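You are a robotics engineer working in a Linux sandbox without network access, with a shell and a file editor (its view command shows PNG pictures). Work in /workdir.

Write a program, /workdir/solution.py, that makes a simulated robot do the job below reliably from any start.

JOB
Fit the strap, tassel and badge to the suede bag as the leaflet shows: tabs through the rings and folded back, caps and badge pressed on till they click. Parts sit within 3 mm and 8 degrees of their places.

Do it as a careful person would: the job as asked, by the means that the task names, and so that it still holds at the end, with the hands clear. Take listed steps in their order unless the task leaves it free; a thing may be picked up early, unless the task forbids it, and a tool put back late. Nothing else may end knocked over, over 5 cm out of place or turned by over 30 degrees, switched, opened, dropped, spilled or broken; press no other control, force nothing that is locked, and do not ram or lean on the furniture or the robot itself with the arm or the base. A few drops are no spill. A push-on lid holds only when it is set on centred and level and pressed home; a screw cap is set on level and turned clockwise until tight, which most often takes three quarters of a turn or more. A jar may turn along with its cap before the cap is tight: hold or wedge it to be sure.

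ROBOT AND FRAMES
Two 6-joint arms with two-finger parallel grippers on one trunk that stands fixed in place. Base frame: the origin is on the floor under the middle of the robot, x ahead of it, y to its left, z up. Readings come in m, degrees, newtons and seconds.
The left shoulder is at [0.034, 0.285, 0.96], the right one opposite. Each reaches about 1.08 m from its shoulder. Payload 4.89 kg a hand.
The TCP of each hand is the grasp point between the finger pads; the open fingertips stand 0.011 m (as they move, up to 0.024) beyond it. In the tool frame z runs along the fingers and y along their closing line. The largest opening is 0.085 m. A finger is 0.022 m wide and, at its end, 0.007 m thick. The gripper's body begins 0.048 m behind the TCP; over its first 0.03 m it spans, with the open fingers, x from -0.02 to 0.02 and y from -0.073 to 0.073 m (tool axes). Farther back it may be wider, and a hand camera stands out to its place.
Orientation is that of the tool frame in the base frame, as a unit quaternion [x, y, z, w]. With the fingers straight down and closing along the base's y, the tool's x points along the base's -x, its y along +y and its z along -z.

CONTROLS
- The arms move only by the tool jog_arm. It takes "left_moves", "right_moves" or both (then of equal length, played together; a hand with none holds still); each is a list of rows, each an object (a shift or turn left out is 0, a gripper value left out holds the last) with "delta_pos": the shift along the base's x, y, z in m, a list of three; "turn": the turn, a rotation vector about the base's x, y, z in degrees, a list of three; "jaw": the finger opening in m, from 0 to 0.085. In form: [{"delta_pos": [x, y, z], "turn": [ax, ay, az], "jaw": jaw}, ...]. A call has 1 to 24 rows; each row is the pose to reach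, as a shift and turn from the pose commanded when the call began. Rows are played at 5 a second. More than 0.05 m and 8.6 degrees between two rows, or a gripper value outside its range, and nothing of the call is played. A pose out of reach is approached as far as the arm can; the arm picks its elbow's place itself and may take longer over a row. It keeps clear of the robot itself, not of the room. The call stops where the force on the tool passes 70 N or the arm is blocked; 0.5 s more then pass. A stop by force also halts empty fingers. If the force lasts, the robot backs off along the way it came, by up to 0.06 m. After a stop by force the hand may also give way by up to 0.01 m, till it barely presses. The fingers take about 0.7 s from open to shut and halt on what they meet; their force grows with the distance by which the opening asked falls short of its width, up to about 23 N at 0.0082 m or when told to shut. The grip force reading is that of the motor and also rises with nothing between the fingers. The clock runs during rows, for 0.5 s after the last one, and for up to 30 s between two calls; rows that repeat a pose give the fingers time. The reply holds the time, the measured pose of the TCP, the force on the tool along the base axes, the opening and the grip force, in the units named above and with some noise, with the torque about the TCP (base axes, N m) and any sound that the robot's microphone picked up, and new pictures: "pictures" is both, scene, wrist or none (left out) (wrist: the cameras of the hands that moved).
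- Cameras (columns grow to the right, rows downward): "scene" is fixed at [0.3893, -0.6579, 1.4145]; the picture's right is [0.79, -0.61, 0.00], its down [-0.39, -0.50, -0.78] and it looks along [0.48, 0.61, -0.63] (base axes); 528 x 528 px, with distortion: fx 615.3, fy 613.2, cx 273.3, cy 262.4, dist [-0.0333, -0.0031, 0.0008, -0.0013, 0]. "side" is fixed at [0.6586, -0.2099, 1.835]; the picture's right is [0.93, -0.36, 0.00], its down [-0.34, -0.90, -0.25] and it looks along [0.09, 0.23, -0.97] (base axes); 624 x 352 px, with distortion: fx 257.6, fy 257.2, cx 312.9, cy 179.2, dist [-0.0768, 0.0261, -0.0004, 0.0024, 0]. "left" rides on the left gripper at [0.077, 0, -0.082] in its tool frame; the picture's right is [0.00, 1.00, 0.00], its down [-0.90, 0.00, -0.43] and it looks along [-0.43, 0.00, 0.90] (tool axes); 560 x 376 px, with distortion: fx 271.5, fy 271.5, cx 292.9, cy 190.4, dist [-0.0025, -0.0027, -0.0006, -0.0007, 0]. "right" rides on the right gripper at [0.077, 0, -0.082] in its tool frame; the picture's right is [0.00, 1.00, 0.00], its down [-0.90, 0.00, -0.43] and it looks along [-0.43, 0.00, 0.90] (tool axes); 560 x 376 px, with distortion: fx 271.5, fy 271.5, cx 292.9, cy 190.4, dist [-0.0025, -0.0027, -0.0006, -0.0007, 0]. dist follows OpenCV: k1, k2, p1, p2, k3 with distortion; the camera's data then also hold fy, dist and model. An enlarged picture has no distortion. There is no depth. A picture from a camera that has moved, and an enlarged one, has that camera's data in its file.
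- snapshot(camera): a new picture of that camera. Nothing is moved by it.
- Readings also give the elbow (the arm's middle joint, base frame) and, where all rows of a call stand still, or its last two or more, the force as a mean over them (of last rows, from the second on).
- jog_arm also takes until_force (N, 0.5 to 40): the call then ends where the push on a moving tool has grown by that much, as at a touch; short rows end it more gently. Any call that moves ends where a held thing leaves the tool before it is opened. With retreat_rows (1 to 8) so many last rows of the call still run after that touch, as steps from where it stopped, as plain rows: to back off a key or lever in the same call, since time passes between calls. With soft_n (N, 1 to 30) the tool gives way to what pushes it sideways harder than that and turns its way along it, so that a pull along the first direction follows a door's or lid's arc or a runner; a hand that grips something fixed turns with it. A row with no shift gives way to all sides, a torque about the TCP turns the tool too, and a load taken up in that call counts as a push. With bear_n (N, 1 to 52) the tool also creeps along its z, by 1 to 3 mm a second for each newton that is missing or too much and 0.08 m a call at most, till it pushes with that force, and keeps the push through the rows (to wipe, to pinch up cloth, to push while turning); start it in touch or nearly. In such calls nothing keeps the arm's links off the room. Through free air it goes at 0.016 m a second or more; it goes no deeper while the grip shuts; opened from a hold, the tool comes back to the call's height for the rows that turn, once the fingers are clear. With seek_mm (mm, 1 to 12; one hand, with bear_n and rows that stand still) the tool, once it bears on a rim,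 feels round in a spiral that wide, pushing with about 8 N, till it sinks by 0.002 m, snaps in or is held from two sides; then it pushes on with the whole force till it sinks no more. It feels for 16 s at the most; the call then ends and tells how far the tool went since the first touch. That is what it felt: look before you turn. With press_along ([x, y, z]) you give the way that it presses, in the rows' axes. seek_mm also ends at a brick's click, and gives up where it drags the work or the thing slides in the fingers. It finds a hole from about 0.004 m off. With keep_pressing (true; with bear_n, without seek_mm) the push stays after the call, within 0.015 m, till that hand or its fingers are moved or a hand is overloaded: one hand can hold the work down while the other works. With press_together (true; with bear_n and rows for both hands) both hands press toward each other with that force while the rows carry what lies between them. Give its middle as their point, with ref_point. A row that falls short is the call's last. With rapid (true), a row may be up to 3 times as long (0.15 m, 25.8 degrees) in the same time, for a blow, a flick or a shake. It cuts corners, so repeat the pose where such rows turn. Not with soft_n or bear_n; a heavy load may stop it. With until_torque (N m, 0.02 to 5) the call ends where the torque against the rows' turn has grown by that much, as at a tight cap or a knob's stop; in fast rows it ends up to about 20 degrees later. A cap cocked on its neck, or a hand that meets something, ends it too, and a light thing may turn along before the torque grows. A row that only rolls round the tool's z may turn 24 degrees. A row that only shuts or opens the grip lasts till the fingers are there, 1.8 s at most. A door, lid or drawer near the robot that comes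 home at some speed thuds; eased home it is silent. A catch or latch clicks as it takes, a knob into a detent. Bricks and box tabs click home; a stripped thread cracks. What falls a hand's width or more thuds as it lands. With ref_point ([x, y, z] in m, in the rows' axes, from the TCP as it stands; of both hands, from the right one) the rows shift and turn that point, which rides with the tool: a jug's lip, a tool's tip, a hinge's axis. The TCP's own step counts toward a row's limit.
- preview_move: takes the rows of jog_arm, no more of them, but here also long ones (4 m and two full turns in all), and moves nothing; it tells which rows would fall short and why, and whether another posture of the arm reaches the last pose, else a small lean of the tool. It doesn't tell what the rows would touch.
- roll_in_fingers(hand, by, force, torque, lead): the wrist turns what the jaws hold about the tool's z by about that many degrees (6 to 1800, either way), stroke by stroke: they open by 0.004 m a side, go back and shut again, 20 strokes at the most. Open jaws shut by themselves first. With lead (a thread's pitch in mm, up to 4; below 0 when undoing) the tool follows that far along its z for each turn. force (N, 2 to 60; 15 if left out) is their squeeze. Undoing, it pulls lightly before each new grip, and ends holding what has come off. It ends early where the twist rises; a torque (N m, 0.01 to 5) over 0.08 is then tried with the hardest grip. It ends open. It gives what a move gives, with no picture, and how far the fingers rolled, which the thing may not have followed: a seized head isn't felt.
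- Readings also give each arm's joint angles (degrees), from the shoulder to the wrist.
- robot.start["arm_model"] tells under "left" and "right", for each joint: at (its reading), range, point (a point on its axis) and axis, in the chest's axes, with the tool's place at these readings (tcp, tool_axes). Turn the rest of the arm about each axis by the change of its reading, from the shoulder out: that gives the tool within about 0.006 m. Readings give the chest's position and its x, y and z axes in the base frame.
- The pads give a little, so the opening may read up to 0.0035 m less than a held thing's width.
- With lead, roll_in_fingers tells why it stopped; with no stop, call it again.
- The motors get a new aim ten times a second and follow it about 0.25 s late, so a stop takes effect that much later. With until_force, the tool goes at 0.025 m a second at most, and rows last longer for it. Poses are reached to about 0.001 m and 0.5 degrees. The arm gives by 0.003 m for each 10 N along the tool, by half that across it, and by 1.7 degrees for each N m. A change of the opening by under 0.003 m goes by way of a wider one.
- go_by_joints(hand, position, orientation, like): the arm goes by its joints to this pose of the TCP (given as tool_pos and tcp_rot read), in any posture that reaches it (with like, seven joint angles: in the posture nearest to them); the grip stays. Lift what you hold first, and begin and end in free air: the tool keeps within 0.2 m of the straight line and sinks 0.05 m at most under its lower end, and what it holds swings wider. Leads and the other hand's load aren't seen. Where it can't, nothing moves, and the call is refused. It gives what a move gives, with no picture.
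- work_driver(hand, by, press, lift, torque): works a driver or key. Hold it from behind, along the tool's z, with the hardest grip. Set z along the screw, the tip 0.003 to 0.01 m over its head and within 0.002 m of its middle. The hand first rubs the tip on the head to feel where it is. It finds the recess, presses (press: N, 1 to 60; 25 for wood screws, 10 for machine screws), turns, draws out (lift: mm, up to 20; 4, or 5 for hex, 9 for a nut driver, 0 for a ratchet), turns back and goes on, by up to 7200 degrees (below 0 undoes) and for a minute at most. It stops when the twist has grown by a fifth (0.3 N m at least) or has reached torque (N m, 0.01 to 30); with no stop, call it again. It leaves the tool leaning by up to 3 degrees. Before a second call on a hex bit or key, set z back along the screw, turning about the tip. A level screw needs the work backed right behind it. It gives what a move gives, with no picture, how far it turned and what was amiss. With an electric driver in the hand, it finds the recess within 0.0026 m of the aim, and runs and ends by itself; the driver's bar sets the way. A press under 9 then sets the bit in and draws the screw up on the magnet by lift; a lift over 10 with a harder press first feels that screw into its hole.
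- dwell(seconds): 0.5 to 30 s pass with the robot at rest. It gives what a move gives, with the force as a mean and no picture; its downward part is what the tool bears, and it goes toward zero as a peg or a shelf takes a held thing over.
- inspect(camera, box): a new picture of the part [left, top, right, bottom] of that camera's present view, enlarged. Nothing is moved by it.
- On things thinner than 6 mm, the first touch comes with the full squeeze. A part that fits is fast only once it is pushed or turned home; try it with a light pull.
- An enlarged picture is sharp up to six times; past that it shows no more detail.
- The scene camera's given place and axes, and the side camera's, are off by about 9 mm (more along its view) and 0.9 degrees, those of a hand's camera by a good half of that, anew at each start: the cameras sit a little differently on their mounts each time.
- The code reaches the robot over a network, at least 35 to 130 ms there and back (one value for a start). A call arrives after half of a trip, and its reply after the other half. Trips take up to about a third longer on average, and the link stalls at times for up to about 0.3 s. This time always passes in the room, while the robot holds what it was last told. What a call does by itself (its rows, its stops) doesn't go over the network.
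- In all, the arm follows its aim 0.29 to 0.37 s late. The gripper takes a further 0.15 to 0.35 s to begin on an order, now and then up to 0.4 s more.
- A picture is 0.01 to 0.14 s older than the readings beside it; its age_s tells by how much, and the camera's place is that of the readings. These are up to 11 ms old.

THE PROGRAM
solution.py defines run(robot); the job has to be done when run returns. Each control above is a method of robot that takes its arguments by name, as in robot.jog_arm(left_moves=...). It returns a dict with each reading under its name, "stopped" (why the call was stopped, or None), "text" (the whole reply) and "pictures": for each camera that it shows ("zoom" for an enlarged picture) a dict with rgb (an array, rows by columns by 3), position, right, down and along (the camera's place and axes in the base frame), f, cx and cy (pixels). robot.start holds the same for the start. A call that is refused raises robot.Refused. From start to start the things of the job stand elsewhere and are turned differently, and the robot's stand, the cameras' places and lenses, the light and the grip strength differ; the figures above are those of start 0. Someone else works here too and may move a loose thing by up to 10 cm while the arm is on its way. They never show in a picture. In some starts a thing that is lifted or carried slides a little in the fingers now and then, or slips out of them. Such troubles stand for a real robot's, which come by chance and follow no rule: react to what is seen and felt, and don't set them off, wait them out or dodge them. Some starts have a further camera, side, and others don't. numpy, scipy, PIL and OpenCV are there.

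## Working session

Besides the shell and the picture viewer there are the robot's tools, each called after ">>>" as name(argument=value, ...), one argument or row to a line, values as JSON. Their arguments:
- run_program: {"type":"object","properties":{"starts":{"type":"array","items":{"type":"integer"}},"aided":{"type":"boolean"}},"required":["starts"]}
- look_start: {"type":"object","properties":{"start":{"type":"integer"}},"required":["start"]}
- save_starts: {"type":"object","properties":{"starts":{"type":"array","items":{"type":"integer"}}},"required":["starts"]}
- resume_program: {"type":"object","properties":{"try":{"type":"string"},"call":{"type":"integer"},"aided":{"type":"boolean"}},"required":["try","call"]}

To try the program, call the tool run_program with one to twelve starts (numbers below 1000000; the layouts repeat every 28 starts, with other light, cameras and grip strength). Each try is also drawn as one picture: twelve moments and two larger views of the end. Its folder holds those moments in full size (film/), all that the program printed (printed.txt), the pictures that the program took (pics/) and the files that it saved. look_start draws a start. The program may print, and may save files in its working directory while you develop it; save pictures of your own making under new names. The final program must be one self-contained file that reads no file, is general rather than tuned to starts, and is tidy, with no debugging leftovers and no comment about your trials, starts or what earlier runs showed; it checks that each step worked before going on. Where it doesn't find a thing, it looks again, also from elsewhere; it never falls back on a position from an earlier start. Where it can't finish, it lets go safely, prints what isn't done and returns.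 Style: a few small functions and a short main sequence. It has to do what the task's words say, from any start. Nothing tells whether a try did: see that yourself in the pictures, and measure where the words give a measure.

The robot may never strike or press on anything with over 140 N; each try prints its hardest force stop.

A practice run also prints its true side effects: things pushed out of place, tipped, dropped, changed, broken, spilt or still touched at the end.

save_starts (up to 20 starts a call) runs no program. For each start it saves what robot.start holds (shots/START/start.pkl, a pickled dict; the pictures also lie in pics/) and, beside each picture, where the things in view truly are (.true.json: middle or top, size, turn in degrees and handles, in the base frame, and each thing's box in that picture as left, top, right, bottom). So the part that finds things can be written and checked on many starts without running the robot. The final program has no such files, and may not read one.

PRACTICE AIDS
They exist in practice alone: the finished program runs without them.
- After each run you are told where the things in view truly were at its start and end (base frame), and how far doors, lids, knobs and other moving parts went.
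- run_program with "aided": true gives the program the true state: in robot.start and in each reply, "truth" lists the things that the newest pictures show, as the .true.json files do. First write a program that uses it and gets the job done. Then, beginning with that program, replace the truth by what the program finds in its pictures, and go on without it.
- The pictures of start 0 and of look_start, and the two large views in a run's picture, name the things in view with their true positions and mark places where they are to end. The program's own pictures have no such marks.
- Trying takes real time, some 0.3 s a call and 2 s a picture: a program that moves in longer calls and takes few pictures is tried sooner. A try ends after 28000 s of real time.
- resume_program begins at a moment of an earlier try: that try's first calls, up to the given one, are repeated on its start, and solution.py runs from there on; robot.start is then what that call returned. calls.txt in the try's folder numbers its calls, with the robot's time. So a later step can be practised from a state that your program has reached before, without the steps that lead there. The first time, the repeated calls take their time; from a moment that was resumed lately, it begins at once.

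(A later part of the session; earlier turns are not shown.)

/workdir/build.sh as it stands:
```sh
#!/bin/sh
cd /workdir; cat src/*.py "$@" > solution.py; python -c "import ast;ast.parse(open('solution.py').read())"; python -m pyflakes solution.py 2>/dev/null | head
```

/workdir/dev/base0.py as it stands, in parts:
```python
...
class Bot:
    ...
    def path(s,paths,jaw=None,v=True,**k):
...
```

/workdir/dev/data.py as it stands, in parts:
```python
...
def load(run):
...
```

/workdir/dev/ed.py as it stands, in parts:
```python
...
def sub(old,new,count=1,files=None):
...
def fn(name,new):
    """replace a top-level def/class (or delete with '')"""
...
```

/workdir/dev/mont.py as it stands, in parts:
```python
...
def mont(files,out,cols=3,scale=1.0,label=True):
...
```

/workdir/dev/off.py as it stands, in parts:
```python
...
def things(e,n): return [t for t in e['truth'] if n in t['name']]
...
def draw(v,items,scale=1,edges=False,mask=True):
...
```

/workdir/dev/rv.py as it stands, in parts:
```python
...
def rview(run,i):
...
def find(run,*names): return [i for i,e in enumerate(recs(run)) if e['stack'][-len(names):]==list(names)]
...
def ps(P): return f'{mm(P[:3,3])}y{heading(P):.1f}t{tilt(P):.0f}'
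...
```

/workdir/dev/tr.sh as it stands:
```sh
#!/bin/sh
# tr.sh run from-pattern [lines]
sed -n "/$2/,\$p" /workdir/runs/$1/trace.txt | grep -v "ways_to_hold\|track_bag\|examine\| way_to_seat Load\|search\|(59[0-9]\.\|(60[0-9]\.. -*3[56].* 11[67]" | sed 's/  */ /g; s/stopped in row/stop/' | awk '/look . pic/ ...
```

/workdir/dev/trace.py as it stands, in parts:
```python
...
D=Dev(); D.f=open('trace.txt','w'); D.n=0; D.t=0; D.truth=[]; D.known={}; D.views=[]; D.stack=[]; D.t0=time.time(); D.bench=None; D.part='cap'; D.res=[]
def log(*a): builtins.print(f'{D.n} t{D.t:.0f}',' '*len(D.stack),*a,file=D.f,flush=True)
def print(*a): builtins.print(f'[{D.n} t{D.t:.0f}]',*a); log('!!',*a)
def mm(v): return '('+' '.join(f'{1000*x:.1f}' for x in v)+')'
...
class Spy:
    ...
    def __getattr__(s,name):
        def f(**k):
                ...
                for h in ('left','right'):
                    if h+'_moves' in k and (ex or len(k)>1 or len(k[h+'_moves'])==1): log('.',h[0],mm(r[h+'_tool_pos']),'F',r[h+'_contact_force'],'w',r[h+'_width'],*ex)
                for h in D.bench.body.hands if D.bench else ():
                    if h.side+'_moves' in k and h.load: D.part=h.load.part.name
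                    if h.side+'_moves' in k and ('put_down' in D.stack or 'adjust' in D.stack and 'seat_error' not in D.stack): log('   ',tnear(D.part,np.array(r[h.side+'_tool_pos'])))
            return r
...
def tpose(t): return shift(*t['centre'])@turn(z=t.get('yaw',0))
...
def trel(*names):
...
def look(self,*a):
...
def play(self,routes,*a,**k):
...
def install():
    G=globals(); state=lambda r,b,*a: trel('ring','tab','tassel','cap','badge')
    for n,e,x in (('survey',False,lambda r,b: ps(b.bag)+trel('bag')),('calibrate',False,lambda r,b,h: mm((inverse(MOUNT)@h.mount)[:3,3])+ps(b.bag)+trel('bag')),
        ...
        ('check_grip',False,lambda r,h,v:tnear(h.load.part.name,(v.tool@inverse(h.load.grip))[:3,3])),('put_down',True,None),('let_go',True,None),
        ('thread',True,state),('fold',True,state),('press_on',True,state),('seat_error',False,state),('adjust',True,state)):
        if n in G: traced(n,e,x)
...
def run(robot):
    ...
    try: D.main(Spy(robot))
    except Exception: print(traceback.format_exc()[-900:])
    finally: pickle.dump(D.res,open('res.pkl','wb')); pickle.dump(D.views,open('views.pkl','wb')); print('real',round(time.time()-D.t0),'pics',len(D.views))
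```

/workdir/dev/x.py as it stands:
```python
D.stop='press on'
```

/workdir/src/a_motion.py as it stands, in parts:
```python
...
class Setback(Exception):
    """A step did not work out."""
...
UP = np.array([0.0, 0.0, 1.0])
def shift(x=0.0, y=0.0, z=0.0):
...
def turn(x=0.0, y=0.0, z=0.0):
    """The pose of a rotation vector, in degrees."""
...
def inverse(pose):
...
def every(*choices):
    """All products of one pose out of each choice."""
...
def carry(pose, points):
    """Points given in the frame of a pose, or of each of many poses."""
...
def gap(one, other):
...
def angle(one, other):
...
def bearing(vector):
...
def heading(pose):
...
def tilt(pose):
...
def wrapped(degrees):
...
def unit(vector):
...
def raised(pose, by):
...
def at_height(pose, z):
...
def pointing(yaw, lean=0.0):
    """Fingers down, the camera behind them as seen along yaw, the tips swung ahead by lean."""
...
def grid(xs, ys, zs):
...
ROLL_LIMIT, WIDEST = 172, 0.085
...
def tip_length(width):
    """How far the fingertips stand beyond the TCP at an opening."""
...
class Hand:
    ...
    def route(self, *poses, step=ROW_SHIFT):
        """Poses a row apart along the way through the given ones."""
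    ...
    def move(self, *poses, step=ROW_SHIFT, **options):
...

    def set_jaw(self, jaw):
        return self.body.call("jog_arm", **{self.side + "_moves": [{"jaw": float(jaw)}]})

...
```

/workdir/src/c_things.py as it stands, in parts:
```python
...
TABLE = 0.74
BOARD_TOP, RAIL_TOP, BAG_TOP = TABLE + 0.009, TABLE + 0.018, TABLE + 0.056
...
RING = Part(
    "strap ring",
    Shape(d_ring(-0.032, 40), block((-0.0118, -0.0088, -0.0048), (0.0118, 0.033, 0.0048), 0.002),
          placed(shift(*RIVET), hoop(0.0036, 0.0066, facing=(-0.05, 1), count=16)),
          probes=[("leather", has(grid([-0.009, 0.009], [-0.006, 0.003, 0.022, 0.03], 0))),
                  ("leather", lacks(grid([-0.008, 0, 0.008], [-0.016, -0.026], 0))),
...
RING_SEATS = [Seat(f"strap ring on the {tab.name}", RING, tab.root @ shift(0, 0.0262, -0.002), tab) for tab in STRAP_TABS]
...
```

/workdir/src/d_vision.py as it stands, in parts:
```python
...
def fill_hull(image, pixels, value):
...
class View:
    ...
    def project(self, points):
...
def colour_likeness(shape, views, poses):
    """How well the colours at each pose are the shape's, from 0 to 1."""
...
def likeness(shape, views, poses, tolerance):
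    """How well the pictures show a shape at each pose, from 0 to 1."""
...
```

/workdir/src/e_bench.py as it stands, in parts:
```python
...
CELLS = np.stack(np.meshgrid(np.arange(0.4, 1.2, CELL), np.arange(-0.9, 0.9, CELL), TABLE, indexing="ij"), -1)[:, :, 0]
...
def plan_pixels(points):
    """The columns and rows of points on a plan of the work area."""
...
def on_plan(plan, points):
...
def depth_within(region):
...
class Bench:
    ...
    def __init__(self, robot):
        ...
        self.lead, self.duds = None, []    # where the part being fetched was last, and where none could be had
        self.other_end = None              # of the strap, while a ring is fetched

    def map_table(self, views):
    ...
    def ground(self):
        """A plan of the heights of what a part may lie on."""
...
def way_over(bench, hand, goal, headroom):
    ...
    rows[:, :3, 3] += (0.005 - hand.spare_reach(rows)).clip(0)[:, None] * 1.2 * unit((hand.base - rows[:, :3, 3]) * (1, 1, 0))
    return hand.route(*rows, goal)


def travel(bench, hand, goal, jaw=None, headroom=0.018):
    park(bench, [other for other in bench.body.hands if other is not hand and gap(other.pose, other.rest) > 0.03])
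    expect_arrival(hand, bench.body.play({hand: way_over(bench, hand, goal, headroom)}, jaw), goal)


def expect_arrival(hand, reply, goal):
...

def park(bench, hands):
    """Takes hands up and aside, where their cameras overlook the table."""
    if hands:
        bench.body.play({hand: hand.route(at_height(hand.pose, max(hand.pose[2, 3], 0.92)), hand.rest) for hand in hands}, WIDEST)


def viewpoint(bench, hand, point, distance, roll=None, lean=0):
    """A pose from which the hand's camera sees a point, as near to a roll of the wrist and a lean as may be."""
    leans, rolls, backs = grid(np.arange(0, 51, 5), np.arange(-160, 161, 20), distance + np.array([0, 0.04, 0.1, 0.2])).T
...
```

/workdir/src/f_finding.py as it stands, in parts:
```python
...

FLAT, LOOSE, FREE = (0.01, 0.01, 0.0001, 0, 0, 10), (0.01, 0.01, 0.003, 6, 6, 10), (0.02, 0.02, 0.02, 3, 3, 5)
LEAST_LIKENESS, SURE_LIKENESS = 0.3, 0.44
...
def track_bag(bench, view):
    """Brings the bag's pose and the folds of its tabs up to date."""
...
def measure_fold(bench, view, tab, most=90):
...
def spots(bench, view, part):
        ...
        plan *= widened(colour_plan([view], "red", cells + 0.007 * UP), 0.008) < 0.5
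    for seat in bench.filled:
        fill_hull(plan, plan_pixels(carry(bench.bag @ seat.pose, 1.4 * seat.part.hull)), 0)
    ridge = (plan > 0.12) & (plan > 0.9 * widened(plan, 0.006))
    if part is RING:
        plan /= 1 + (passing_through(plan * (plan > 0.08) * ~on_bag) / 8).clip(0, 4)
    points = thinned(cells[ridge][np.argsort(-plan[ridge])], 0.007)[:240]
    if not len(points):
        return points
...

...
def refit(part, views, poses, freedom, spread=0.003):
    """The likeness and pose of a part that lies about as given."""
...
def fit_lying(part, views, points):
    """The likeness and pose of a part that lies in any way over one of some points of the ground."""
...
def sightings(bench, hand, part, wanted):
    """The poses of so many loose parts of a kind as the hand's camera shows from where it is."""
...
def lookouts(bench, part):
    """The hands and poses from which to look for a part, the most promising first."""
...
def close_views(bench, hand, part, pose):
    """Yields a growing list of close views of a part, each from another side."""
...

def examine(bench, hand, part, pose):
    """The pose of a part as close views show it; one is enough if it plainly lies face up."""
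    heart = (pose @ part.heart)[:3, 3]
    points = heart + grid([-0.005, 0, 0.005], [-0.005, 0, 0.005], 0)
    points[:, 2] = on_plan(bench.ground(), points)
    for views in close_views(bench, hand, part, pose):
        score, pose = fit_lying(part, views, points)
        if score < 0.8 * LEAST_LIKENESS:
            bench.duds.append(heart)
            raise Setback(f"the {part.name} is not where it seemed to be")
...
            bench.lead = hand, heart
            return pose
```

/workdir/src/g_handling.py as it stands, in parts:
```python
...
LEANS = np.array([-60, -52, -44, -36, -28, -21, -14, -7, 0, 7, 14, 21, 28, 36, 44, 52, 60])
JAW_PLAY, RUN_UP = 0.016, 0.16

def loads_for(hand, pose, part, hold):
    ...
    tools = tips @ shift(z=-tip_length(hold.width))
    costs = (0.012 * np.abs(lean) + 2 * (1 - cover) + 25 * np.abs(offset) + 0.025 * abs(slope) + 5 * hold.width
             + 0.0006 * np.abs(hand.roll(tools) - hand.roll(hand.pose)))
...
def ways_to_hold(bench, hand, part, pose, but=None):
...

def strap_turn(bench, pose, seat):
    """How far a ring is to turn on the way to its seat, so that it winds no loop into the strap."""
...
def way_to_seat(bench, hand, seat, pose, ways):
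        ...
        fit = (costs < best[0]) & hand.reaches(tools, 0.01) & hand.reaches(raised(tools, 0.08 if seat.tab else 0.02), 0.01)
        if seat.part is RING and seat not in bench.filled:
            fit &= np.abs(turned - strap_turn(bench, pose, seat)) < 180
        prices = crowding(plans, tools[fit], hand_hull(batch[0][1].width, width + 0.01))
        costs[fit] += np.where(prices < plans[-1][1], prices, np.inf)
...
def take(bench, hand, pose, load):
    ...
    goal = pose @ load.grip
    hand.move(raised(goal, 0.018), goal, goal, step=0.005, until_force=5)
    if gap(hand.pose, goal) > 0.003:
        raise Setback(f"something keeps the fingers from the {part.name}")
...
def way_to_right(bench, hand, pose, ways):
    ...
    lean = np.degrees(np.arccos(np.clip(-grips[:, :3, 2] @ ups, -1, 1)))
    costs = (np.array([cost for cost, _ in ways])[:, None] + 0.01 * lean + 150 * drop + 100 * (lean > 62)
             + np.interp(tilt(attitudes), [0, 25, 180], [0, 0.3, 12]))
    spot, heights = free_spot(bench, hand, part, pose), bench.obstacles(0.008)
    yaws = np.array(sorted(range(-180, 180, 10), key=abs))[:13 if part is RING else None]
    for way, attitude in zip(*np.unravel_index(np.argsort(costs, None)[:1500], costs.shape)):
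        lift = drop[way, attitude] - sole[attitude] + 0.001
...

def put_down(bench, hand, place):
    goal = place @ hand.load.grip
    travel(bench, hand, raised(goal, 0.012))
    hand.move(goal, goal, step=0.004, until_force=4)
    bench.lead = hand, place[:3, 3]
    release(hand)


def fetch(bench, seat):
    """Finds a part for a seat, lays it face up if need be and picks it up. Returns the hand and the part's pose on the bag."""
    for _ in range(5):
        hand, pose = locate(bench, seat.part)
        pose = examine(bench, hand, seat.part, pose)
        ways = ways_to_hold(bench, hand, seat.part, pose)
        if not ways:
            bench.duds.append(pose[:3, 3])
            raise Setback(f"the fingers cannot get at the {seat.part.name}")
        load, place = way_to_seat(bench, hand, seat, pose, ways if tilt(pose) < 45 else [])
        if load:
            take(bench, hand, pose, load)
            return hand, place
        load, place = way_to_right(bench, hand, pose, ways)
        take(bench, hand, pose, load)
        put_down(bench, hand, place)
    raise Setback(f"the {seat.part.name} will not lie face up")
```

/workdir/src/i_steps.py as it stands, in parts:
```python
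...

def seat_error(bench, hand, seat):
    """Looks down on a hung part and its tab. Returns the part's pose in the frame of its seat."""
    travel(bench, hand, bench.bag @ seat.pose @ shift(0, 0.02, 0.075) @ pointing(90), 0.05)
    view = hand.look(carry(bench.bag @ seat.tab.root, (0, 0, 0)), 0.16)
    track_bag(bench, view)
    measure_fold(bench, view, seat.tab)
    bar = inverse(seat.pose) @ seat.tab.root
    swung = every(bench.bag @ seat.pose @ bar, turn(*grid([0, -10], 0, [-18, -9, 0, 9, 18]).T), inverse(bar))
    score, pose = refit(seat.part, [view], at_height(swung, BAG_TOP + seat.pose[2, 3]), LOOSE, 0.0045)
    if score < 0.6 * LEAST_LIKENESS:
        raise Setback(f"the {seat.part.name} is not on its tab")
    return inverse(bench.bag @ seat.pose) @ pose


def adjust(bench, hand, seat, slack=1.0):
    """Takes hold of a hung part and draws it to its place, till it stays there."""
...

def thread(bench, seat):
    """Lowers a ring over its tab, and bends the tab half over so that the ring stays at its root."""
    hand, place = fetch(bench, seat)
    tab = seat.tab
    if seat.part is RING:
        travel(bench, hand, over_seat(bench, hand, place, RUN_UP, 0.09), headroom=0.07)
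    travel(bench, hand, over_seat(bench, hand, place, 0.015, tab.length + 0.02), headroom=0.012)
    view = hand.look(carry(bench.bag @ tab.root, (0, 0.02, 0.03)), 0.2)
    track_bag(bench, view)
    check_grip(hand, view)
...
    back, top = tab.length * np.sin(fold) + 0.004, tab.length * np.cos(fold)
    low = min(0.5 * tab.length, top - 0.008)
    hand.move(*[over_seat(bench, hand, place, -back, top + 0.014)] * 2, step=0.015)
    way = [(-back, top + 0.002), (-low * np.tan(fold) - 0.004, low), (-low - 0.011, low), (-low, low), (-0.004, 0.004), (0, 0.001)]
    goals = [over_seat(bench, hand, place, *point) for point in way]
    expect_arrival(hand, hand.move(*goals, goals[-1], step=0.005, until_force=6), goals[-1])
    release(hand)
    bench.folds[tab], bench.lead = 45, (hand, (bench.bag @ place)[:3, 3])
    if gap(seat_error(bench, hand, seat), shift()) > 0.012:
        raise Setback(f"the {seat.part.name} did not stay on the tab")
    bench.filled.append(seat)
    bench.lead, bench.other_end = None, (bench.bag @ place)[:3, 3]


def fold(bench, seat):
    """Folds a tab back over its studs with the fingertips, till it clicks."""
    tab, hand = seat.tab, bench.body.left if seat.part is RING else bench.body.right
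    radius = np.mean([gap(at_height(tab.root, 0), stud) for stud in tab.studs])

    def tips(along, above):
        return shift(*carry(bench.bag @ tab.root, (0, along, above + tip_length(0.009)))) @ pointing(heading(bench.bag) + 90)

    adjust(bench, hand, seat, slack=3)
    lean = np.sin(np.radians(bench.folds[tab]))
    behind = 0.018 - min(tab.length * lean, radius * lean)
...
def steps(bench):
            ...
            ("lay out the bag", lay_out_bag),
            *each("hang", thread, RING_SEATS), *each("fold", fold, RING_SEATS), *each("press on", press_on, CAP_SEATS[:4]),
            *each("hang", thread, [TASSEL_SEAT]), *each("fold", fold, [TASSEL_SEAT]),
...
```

```bash
cd /workdir && cat > /tmp/t6.py <<'EOF'
import sys; sys.path.insert(0,'dev')
from rv import *
ims=[]
for run,i in (('014_start4',40),('014_start4',37),('014_start8',find('014_start8','seat_error')[-1])):
    v=rview(run,i); t=min(things(v.e,'ring'),key=lambda t:np.linalg.norm(t['centre']-v.tool[:3,3])); P=tpose(t)@turn(x=-t['tilt'])
    sc,Q=refit(RING,[v],P,(0.01,0.01,0,0,0,10)); print(t['centre'],t['yaw'],t['tilt'],sc,ps(Q),likeness(RING.shape,[v],Q,0.0002),colour_likeness(RING.shape,[v],Q[None]))
    im=draw(v,[(RING.shape,Q)],3,edges=False); c=(v.project(Q[:3,3])*3).astype(int); ims.append(im[max(0,c[1]-330):c[1]+300,c[0]-200:c[0]+200].copy())
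mont(ims,'v/a.png',3,1)
EOF
python /tmp/t6.py
```

```text
[0.678, 0.181, 0.801] -10.0 4 0.4018821445067746 (678.2 180.4 801.0)y-9.1t4 [0.2743] [0.7538]
[0.678, 0.18, 0.8] -7.0 10 0.416741164213318 (677.4 179.9 800.0)y-6.7t10 [0.2842] [0.8095]
[0.807, 0.154, 0.801] -9.0 3 0.40599167584065515 (807.1 153.5 801.0)y-8.0t3 [0.2794] [0.6953]
```

View /workdir/v/a.png

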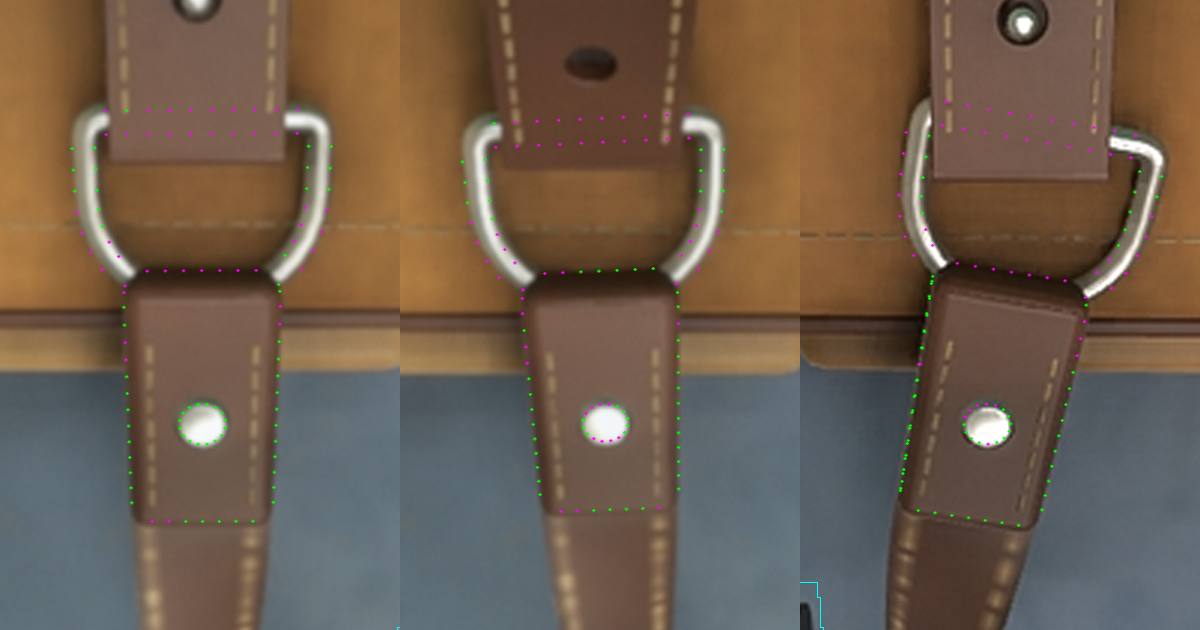

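```bash
cd /workdir && dev/tr.sh 014_start8 "= fold the right" 120 130 | grep -v "measure_fold\|adjust TRUE" | sed 's/TRUE.*\(ring ([0-9].*t[0-9]*\);.*/\1/' | head -48; python - <<'EOF'
import pickle,numpy as np,glob
R=[]
for f in glob.glob('runs/014_*/res.pkl'):
    L=pickle.load(open(f,'rb'))
    for side in ('left','right'):
        M=[l for l in L if l[1]==side]
        for a,b in zip(M,M[1:]):
            if not a[6] and not b[6] and b[4]<1e-4 and b[2]>1 and np.abs(a[5]).max()<0.006 and np.abs(b[5]).max()<0.006: R.append([*a[5],*b[5],a[4]])
R=np.array(R)*1000; print(len(R),R.std(0).round(2),R.mean(0).round(2))
for i in range(3): print(np.polyfit(R[:,i],R[:,3+i],1), (R[:,i]+R[:,3+i]).std())
EOF
```

```text
88 t171 ===== fold the right-hand tab
88 t171 > fold strap ring on the right-hand tab
88 t171 > adjust left strap ring on the right-hand tab
90 t174 seat_error (1.8 -1.0 -0.7)y-8.8t8 ring (92.2 101.3 4.0)y-9t10; ring (-90.9 99.0 4.0)y7t13
92 t180 . l (806.6 94.3 828.7) F [-2.1, -0.6, 6.0] w 0.0078 heard: click
93 t181 . l (805.9 96.6 859.2) F [-0.1, 0.6, -0.4] w 0.0078
93 t181 > adjust left strap ring on the right-hand tab
95 t183 seat_error (2.9 4.4 -8.6)y-9.3t4 ring (92.3 101.1 5.0)y-10t3; ring (-90.8 99.0 4.0)y7t13
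95 t183 way_to_seat 
95 t183 !! fold the right-hand tab: the strap ring does not stay in its place
95 t183 > let_go 
96 t185 . l (803.7 176.6 876.9) F [-0.6, -0.5, -0.1] w 0.0654
p36 p37 101 t191 survey (718.4 51.3 796.0)y1.3t0TRUE bag (-1.3 4.8 -21.0)y-0t0
101 t191 > fold strap ring on the right-hand tab
101 t191 > adjust left strap ring on the right-hand tab
103 t196 seat_error (2.1 -1.1 -0.5)y-9.0t2 ring (92.1 101.3 5.0)y-10t3; ring (-91.0 99.2 4.0)y7t13
105 t202 . l (805.5 94.5 828.6) F [0.2, 0.1, 8.8] w 0.0091
106 t202 . l (806.3 94.9 857.6) F [-0.5, -0.6, 1.2] w 0.0091
106 t202 > adjust left strap ring on the right-hand tab
108 t205 seat_error (2.0 -1.1 -0.3)y-9.1t1 ring (92.1 101.1 5.0)y-10t3; ring (-90.9 99.0 4.0)y7t13
108 t205 > take left (806.9 153.0 800.7)y-7.9t1 Load[(-0.0 14.6 20.6) z[ 0. 0.02 -1. ] x[-0. -1. -0.] w0.024]
109 t207 TRUE d(-0.6 -12.0 -51.6)y-9.0t3
p40 111 t209 . l (812.3 169.6 820.4) F [-0.6, -0.5, -0.7] w 0.0398
111 t209 TRUE d(-5.3 -15.6 -19.4)y-9.0t3
111 t209 !! fold the right-hand tab: something keeps the fingers from the strap ring
111 t209 > let_go 
112 t210 . l (812.4 169.6 820.4) F [-0.2, 0.5, 0.3] w 0.0556
p41 p42 117 t216 survey (721.9 49.8 796.0)y0.8t0TRUE bag (-4.8 6.3 -21.0)y0t0
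117 t216 > fold strap ring on the right-hand tab
117 t216 > adjust left strap ring on the right-hand tab
119 t222 seat_error (0.9 1.5 -0.8)y-7.7t1 ring (90.8 103.4 5.0)y-9t3; ring (-92.2 96.9 4.0)y8t13
121 t227 . l (806.4 93.3 828.5) F [-2.3, 1.6, 7.0] w 0.0096
122 t228 . l (804.8 94.7 856.9) F [0.3, 0.6, -0.6] w 0.0096
122 t228 > adjust left strap ring on the right-hand tab
124 t230 seat_error (1.2 0.9 -0.1)y-8.1t2 ring (91.2 103.0 5.0)y-9t3; ring (-91.8 97.4 4.0)y8t13
124 t230 > take left (807.0 153.0 800.9)y-8.0t2 Load[(0.0 14.5 20.6) z[ 0. 0.02 -1. ] x[-0. -1. -0.] w0.024]
125 t232 TRUE d(-0.9 -10.0 -51.0)y-9.0t3
p45 127 t234 . l (810.7 170.4 822.2) F [0.4, -0.8, 0.3] w 0.0403
127 t234 TRUE d(-3.7 -16.4 -21.2)y-9.0t3
127 t234 !! fold the right-hand tab: something keeps the fingers from the strap ring
127 t234 > let_go 
128 t236 . l (810.7 170.4 822.2) F [0.0, -0.1, -1.2] w 0.0563
p46 p47 133 t241 survey (718.0 50.9 796.0)y1.4t0TRUE bag (-0.9 5.1 -21.0)y-0t0
133 t241 > fold strap ring on the right-hand tab
133 t241 > adjust left strap ring on the right-hand tab
135 t246 seat_error (2.9 4.9 -9.3)y-9.1t4 ring (92.1 101.1 5.0)y-10t3; ring (-91.0 98.9 4.0)y8t13
135 t246 way_to_seat 
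135 t246 !! fold the right-hand tab: the strap ring does not stay in its place
307 [ 1.03  1.03  1.15  1.13  1.06  1.13 15.35] [ 0.02 -0.04 -0.05  0.1  -0.12  0.02  9.51]
[-0.35048394  0.10741316] 1.2619442480553598
[-0.43423654 -0.14240094] 1.1221368154884377
[-0.46306537 -0.00369742] 1.1679859746038794
```

```bash
cd /workdir && python - <<'EOF'
import pickle,numpy as np,glob
R=[]
for f in glob.glob('runs/014_*/res.pkl'):
    L=pickle.load(open(f,'rb'))
    for b in L:
        if not b[6] and np.abs(b[5]).max()<0.006: R.append((b[3],b[2],b[4],*b[5],b[7][-1] if b[7] else ''))
import collections
G=collections.defaultdict(list)
for r in R: G[(r[-1],int(np.digitize(r[0],[0.002,0.004,0.008,0.016,0.04,0.1])),r[2]<1e-4)].append(r[:6])
for k,v in sorted(G.items(),key=lambda kv:kv[0][1]):
    v=np.array(v)
    if len(v)>3: print(k,len(v),'gap %.1f rows %.0f'%(1000*v[:,0].mean(),v[:,1].mean()),(1000*np.sqrt((v[:,3:]**2).mean(0))).round(2))
EOF
```

```text
('survey', 0, np.False_) 39 gap 1.0 rows 2 [0.56 0.48 0.54]
('let_go', 0, np.False_) 25 gap 0.9 rows 2 [0.49 0.39 0.51]
('examine', 0, np.True_) 13 gap 1.1 rows 12 [0.84 0.85 0.7 ]
('thread', 0, np.True_) 8 gap 1.2 rows 3 [0.37 0.35 0.48]
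('thread', 1, np.True_) 4 gap 2.9 rows 3 [1.13 0.57 0.72]
('survey', 1, np.False_) 12 gap 2.7 rows 2 [0.96 0.67 0.92]
('adjust', 1, np.True_) 6 gap 3.0 rows 3 [0.52 0.58 0.39]
('examine', 1, np.True_) 4 gap 3.0 rows 12 [1.27 1.05 2.38]
('examine', 3, np.True_) 4 gap 12.1 rows 3 [0.42 0.64 1.04]
('put_down', 3, np.True_) 6 gap 12.1 rows 4 [0.69 0.72 0.52]
('calibrate', 3, np.True_) 4 gap 12.1 rows 17 [1.45 1.23 1.06]
('lead_bag', 4, np.False_) 9 gap 26.0 rows 3 [1.   0.69 1.01]
('take', 4, np.True_) 36 gap 30.1 rows 8 [1.34 0.92 0.9 ]
('thread', 4, np.False_) 13 gap 26.0 rows 3 [0.41 0.72 0.7 ]
('seat_error', 4, np.True_) 24 gap 29.4 rows 9 [0.48 0.65 0.85]
('thread', 4, np.True_) 11 gap 20.4 rows 3 [0.72 0.42 0.78]
('take', 4, np.False_) 13 gap 26.3 rows 4 [0.93 1.41 0.73]
('adjust', 4, np.False_) 11 gap 26.0 rows 3 [0.5  0.57 0.51]
('fold', 4, True) 10 gap 33.5 rows 1 [0.65 1.14 3.34]
('let_go', 4, np.False_) 26 gap 25.9 rows 3 [0.94 0.93 0.82]
('examine', 4, np.True_) 6 gap 26.1 rows 3 [0.4  0.51 1.24]
('calibrate', 4, np.True_) 8 gap 33.2 rows 17 [0.8  1.04 0.53]
('put_down', 4, np.False_) 7 gap 24.6 rows 3 [0.75 1.24 0.72]
('calibrate', 5, np.True_) 20 gap 48.0 rows 17 [0.91 0.67 1.05]
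('lead_bag', 5, np.False_) 9 gap 51.0 rows 2 [1.34 1.27 1.2 ]
('lead_bag', 5, np.True_) 4 gap 49.0 rows 21 [2.1  0.92 0.68]
('take', 5, np.False_) 24 gap 53.8 rows 12 [1.07 1.41 0.94]
('thread', 5, np.True_) 19 gap 74.6 rows 24 [1.02 0.71 0.8 ]
('fold', 5, np.False_) 19 gap 51.5 rows 10 [0.99 1.36 2.88]
('seat_error', 5, np.True_) 12 gap 79.7 rows 5 [0.93 1.42 1.22]
('put_down', 5, np.False_) 6 gap 75.4 rows 22 [0.55 1.19 0.57]
('survey', 6, np.False_) 32 gap 342.4 rows 10 [1.6  1.18 1.  ]
('calibrate', 6, np.True_) 16 gap 478.2 rows 20 [1.33 1.39 1.91]
('calibrate', 6, np.False_) 8 gap 482.9 rows 20 [1.11 1.16 1.26]
('lead_bag', 6, np.True_) 11 gap 371.2 rows 21 [1.74 1.63 1.53]
('examine', 6, np.True_) 25 gap 320.1 rows 12 [1.34 1.57 1.48]
('thread', 6, np.True_) 44 gap 273.2 rows 14 [1.23 1.13 1.02]
('seat_error', 6, np.True_) 13 gap 249.5 rows 10 [1.32 1.44 1.67]
('let_go', 6, np.False_) 26 gap 367.3 rows 12 [1.18 1.4  1.6 ]
```

```bash
cd /workdir/dev && python - <<'EOF'
from ed import *
sub('''    def set_jaw(self, jaw):''','''    def ease(self, goal, within, **options):
        """Moves slowly to a pose nearby, and makes up for what the arm misses it by."""
        for _ in range(4):
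            if self.move(goal, goal, step=0.006, **options)["stopped"] or gap(self.pose, goal) < within:
                break

    def set_jaw(self, jaw):''')
fn('park','''
def park(bench, hands):
    """Takes hands up and aside, where their cameras overlook the table."""
    routes = {hand: hand.route(at_height(hand.pose, max(hand.pose[2, 3], 0.92)), hand.rest)
              for hand in hands if gap(hand.pose, hand.rest) > 0.01 or angle(hand.pose, hand.rest) > 3}
    if routes:
        bench.body.play(routes, WIDEST)
''')
sub(" if other is not hand and gap(other.pose, other.rest) > 0.03])"," if other is not hand])")
sub("""    return hand.route(*rows, goal)""","""    return hand.route(*rows[gap(rows, hand.pose) > 1e-4], goal)""")
sub("""        self.other_end = None              # of the strap, while a ring is fetched
""","")
fn('strap_turn','')
sub("""        if seat.part is RING and seat not in bench.filled:
            fit &= np.abs(turned - strap_turn(bench, pose, seat)) < 180
""","")
sub("JAW_PLAY, RUN_UP = 0.016, 0.16","JAW_PLAY, STRAP_LENGTH = 0.016, 0.56")
fn('locate','')
fn('examine','''
def examine(bench, hand, part, pose):
    """The pose of a part as close views show it, or None; one is enough if it plainly lies face up."""
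    heart = (pose @ part.heart)[:3, 3]
    points = heart + grid([-0.005, 0, 0.005], [-0.005, 0, 0.005], 0)
    points[:, 2] = on_plan(bench.ground(), points)
    for views in close_views(bench, hand, part, pose):
        score, pose = fit_lying(part, views, points)
        if score < 0.8 * LEAST_LIKENESS:
            bench.duds.append(heart)
            return None
        if len(views) > 1 or (tilt(pose) < 1 and score > SURE_LIKENESS):
            bench.lead = hand, heart
            return pose


def locate(bench, part):
    """A hand that sees a loose part of a kind, and how that part lies. Of the two rings, one that lies face up goes first."""
    for hand, lookout in lookouts(bench, part):
        travel(bench, hand, lookout, WIDEST)
        poses = sightings(bench, hand, part, 2 if part is RING and not bench.filled else 1)
        for rough in sorted(poses, key=lambda pose: tilt(pose) // 60):
            pose = examine(bench, hand, part, rough)
            if pose is not None:
                return hand, pose
    bench.duds.clear()
    raise Setback(f"no loose {part.name} is to be seen")
''')
sub("""    for seat in bench.filled:
        fill_hull(plan,""","""    if part is RING:
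        fill_hull(plan, plan_pixels(carry(bench.bag, grid([-0.165, 0.165], [-0.12, 0.09], 0))), 0)
    for seat in bench.filled:
        fill_hull(plan,""")
sub("costs = (0.012 * np.abs(lean) +","costs = (0.004 * np.abs(lean) + (lean / 55) ** 2 +")
sub("""    hand.move(raised(goal, 0.018), goal, goal, step=0.005, until_force=5)
    if gap(hand.pose, goal) > 0.003:""","""    for height, within in ((0.012, 0.002), (0.003, 0.001), (0, 0.0007)):
        hand.ease(raised(goal, height), within, until_force=4)
    if gap(hand.pose, goal) > 0.0025:""")
sub("""+ 0.01 * lean + 150 * drop + 100 * (lean > 62)
             + np.interp(tilt(attitudes), [0, 25, 180], [0, 0.3, 12]))""","""+ (lean / 55) ** 2 + 150 * drop + np.where(lean > 62, np.inf, 0)
             + np.interp(tilt(attitudes), [0, 25, 40, 60, 90, 110, 180], [0, 0.2, 0.8, 4, 4, 6, 12]))""")
sub("np.argsort(costs, None)[:1500]","np.argsort(costs, None)[:min(1500, np.isfinite(costs).sum())]")
fn('put_down','''
def put_down(bench, hand, place):
    goal = place @ hand.load.grip
    travel(bench, hand, raised(goal, 0.012))
    for height in (0.003, 0):
        hand.ease(raised(goal, height), 0.001, until_force=3)
    bench.lead = hand, place[:3, 3]
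    release(hand)


def pay_out(bench, hand, place):
    """Lifts the strap by a ring till it hangs free of twists and loops. Then lays it down straight
    and with its other ring face up, on the way to a place for the ring in hand."""
    start, goal = place[:3, 3] * (1, 1, 0) + TABLE * UP, place @ hand.load.grip
    wish = start + STRAP_LENGTH * turn(z=15)[:3, 1]
    cost = np.linalg.norm(CELLS - wish, axis=-1) - 5 * depth_within(bench.table).clip(0, 0.06)
    end = CELLS.reshape(-1, 3)[cost.argmin()]
    top = shift(*end - 0.06 * unit(end - start) + (STRAP_LENGTH + 0.07) * UP) @ turn(y=-25)
    yaw = bearing(end - start) - bearing(place[:3, 1]) - 25 + 180 * (tilt(place) > 90)
    top = top @ turn(z=yaw) @ shift(*-goal[:3, 3]) @ goal
    halfway = shift(*(goal - top)[:3, 3] / 2) @ top
    expect_arrival(hand, hand.move(raised(hand.pose, 0.1), at_height(halfway, 1.1), *[top] * 8, step=0.03), top)
    expect_arrival(hand, hand.move(raised(top, -0.05), halfway, goal, step=0.025), goal)
''')
fn('fetch','''
def turn_up(bench, hand, pose, ways):
    """Brings a part nearer to lying face up."""
    if ways[0][1].part is not RING or tilt(pose) < 135:
        load, place = way_to_right(bench, hand, pose, ways)
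        take(bench, hand, pose, load)
    elif bench.filled:
        raise Setback("the strap is twisted")
    else:
        place = at_height(bench.bag @ shift(0.09, 0.2), TABLE) @ RING.rests[1]
        take(bench, hand, pose, ways[0][1])
        pay_out(bench, hand, raised(place, 0.1))
    put_down(bench, hand, place)


def fetch(bench, seat):
    """Finds a part for a seat, lays it face up if need be and picks it up. Returns the hand and the part's pose on the bag."""
    for _ in range(5):
        hand, pose = locate(bench, seat.part)
        ways = ways_to_hold(bench, hand, seat.part, pose)
        if not ways:
            bench.duds.append(pose[:3, 3])
            raise Setback(f"the fingers cannot get at the {seat.part.name}")
        load, place = way_to_seat(bench, hand, seat, pose, ways if tilt(pose) < 45 else [])
        if load:
            take(bench, hand, pose, load)
            return hand, place
        turn_up(bench, hand, pose, ways)
    raise Setback(f"the {seat.part.name} will not lie face up")
''')
fn('seat_error','''
def seat_error(bench, hand, seat):
    """Looks down on a hung part and its tab. Returns the part's pose in the frame of its seat."""
    travel(bench, hand, bench.bag @ seat.pose @ shift(0, 0.02, 0.075) @ pointing(90), 0.05)
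    view = hand.look((bench.bag @ seat.tab.root)[:3, 3], 0.16)
    track_bag(bench, view)
    measure_fold(bench, view, seat.tab)
    bar = inverse(seat.pose) @ seat.tab.root
    swung = every(bench.bag @ seat.pose @ bar, turn(*grid([-2, -10], 0, [-18, -9, 0, 9, 18]).T), inverse(bar))
    score, pose = refit(seat.part, [view], at_height(swung, BAG_TOP + seat.pose[2, 3]), FLAT, 0.0045)
    error = inverse(bench.bag @ seat.pose) @ pose
    if score < 0.6 * LEAST_LIKENESS or gap(error @ bar, bar) > 0.016:
        raise Setback(f"the {seat.part.name} is not on its tab")
    return error
''')
sub("FLAT, LOOSE, FREE = (0.01, 0.01, 0.0001, 0, 0, 10)","FLAT, LOOSE, FREE = (0.01, 0.01, 0.00003, 0, 0, 10)")
fn('adjust','')
fn('thread','''
def thread(bench, seat):
    """Lowers a ring over its tab, and bends the tab half over so that the ring stays at its root."""
    hand, place = fetch(bench, seat)
    tab = seat.tab
    if seat is RING_SEATS[0]:
        pay_out(bench, hand, bench.bag @ place @ shift(0, 0.015, tab.length + 0.025))
    elif seat.part is RING:
        travel(bench, hand, over_seat(bench, hand, place, 0.16, 0.09), headroom=0.07)
    travel(bench, hand, over_seat(bench, hand, place, 0.015, tab.length + 0.02), headroom=0.012)
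    view = hand.look(carry(bench.bag @ tab.root, (0, 0.02, 0.03)), 0.2)
    track_bag(bench, view)
    check_grip(hand, view)
    fold = np.radians(measure_fold(bench, view, tab, 50))
    back, top = tab.length * np.sin(fold) + 0.004, tab.length * np.cos(fold)
    low = min(0.5 * tab.length, top - 0.008)
    hand.ease(over_seat(bench, hand, place, -back, top + 0.01), 0.001)
    way = [(-back, top + 0.002), (-low * np.tan(fold) - 0.004, low), (-low - 0.011, low), (-low, low), (-0.004, 0.004)]
    goals = [over_seat(bench, hand, place, *point) for point in way]
    expect_arrival(hand, hand.move(*goals, step=0.005, until_force=6), goals[-1])
    hand.ease(over_seat(bench, hand, place, above=0.001), 0.0007, until_force=4)
    release(hand)
    bench.folds[tab], bench.lead = 45, (hand, (bench.bag @ place)[:3, 3])
    seat_error(bench, hand, seat)
    bench.filled.append(seat)
    bench.lead = None


def hang_strap(bench):
    """Hangs both rings; a new attempt lifts the whole strap again."""
    bench.filled.clear()
    bench.lead = None
    for seat in RING_SEATS:
        thread(bench, seat)
''')
fn('fold','''
def press_tab(bench, hand, tab):
    """Folds a tab back over its studs with the fingertips. Returns whether it clicked."""
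    radius = np.mean([gap(at_height(tab.root, 0), stud) for stud in tab.studs])

    def tips(along, above):
        return bench.bag @ tab.root @ shift(0, along, above + tip_length(0.009)) @ pointing(90)

    lean = np.sin(np.radians(bench.folds[tab]))
    behind = 0.018 - min(tab.length * lean, radius * lean)
    hand.move(*[tips(behind, tab.length + 0.01)] * 4, tips(behind, radius + 0.004), step=0.02, jaw=0.009)
    reply = hand.move(tips(min(behind, 0), radius), tips(-0.7 * radius, 0.6 * radius), tips(-radius, 0.008), tips(-radius, -0.003),
                      step=0.004, until_force=9)
    hand.move(tips(-radius, 0.035))
    return heard_click(reply)


def nudge(bench, hand, seat, error, gain):
    """Takes hold of a hung part and slides it against its error."""
    pose = bench.bag @ seat.pose @ error
    ways = ways_to_hold(bench, hand, seat.part, pose, seat)
    if not ways:
        raise Setback(f"the fingers cannot get at the {seat.part.name}")
    take(bench, hand, pose, ways[0][1])
    middle = pose[:3, 3] - gain * (pose - bench.bag @ seat.pose)[:3, 3] * (1, 1, 0)
    hand.ease(shift(*middle) @ turn(z=-gain * wrapped(heading(error))) @ shift(*-pose[:3, 3]) @ hand.pose, 0.0005, until_force=5)
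    release(hand)


def fold(bench, seat):
    """Sees to it that a tab lies folded flat, with its part in place."""
    hand, nudges = bench.body.left if seat.part is RING else bench.body.right, 0
    for _ in range(9):
        error, folded = seat_error(bench, hand, seat), bench.folds[seat.tab] > 85
        misfit = max(np.hypot(*error[:2, 3]) / 0.003, abs(wrapped(heading(error))) / 8)
        if misfit > (min(0.5 + 0.1 * nudges, 0.9) if folded else 1.3):
            nudge(bench, hand, seat, error, min(1 + 0.5 * nudges, 2.5, 1 + 1.5 / misfit))
            nudges += 1
        elif folded:
            return
        else:
            press_tab(bench, hand, seat.tab)
    raise Setback(f"the tab does not lie flat with the {seat.part.name} in its place")
''')
sub("""*each("hang", thread, RING_SEATS), *each("fold", fold, RING_SEATS), ""","""("hang the strap", hang_strap), *each("fold", fold, RING_SEATS), *each("check", fold, RING_SEATS[:1]),
            """)
sub("('adjust',True,state)","('nudge',True,None),('pay_out',True,None),('press_tab',False,None)")
sub(" or 'adjust' in D.stack and 'seat_error' not in D.stack","")
sub("state=lambda r,b,*a: trel('ring','tab','tassel','cap','badge')","state=lambda r,b,*a: trel(a[-1].part.name,*(['tab'] if a[-1].tab else []))")
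sub("('thread',True,state),('fold',True,state)","('thread',True,None),('fold',True,None)")
sub("def print(*a): builtins.print(f'[{D.n} t{D.t:.0f}]',*a); log","def print(*a): builtins.print(f'[{D.n} t{D.t:.0f}]',*[x[:60] if str(x).startswith('Not done') else x for x in a]); log")
sub("and (ex or len(k)>1 or len(k[h+'_moves'])==1)","and (ex or np.abs(r[h+'_contact_force']).max()>2.2 or 'delta_pos' not in k[h+'_moves'][0] and k[h+'_moves'][0]['jaw']==0)")
sub("format_exc()[-900:]","format_exc()[-500:]")
EOF
cd ..; ./build.sh dev/trace.py dev/x.py
```

```text
(no output)
```

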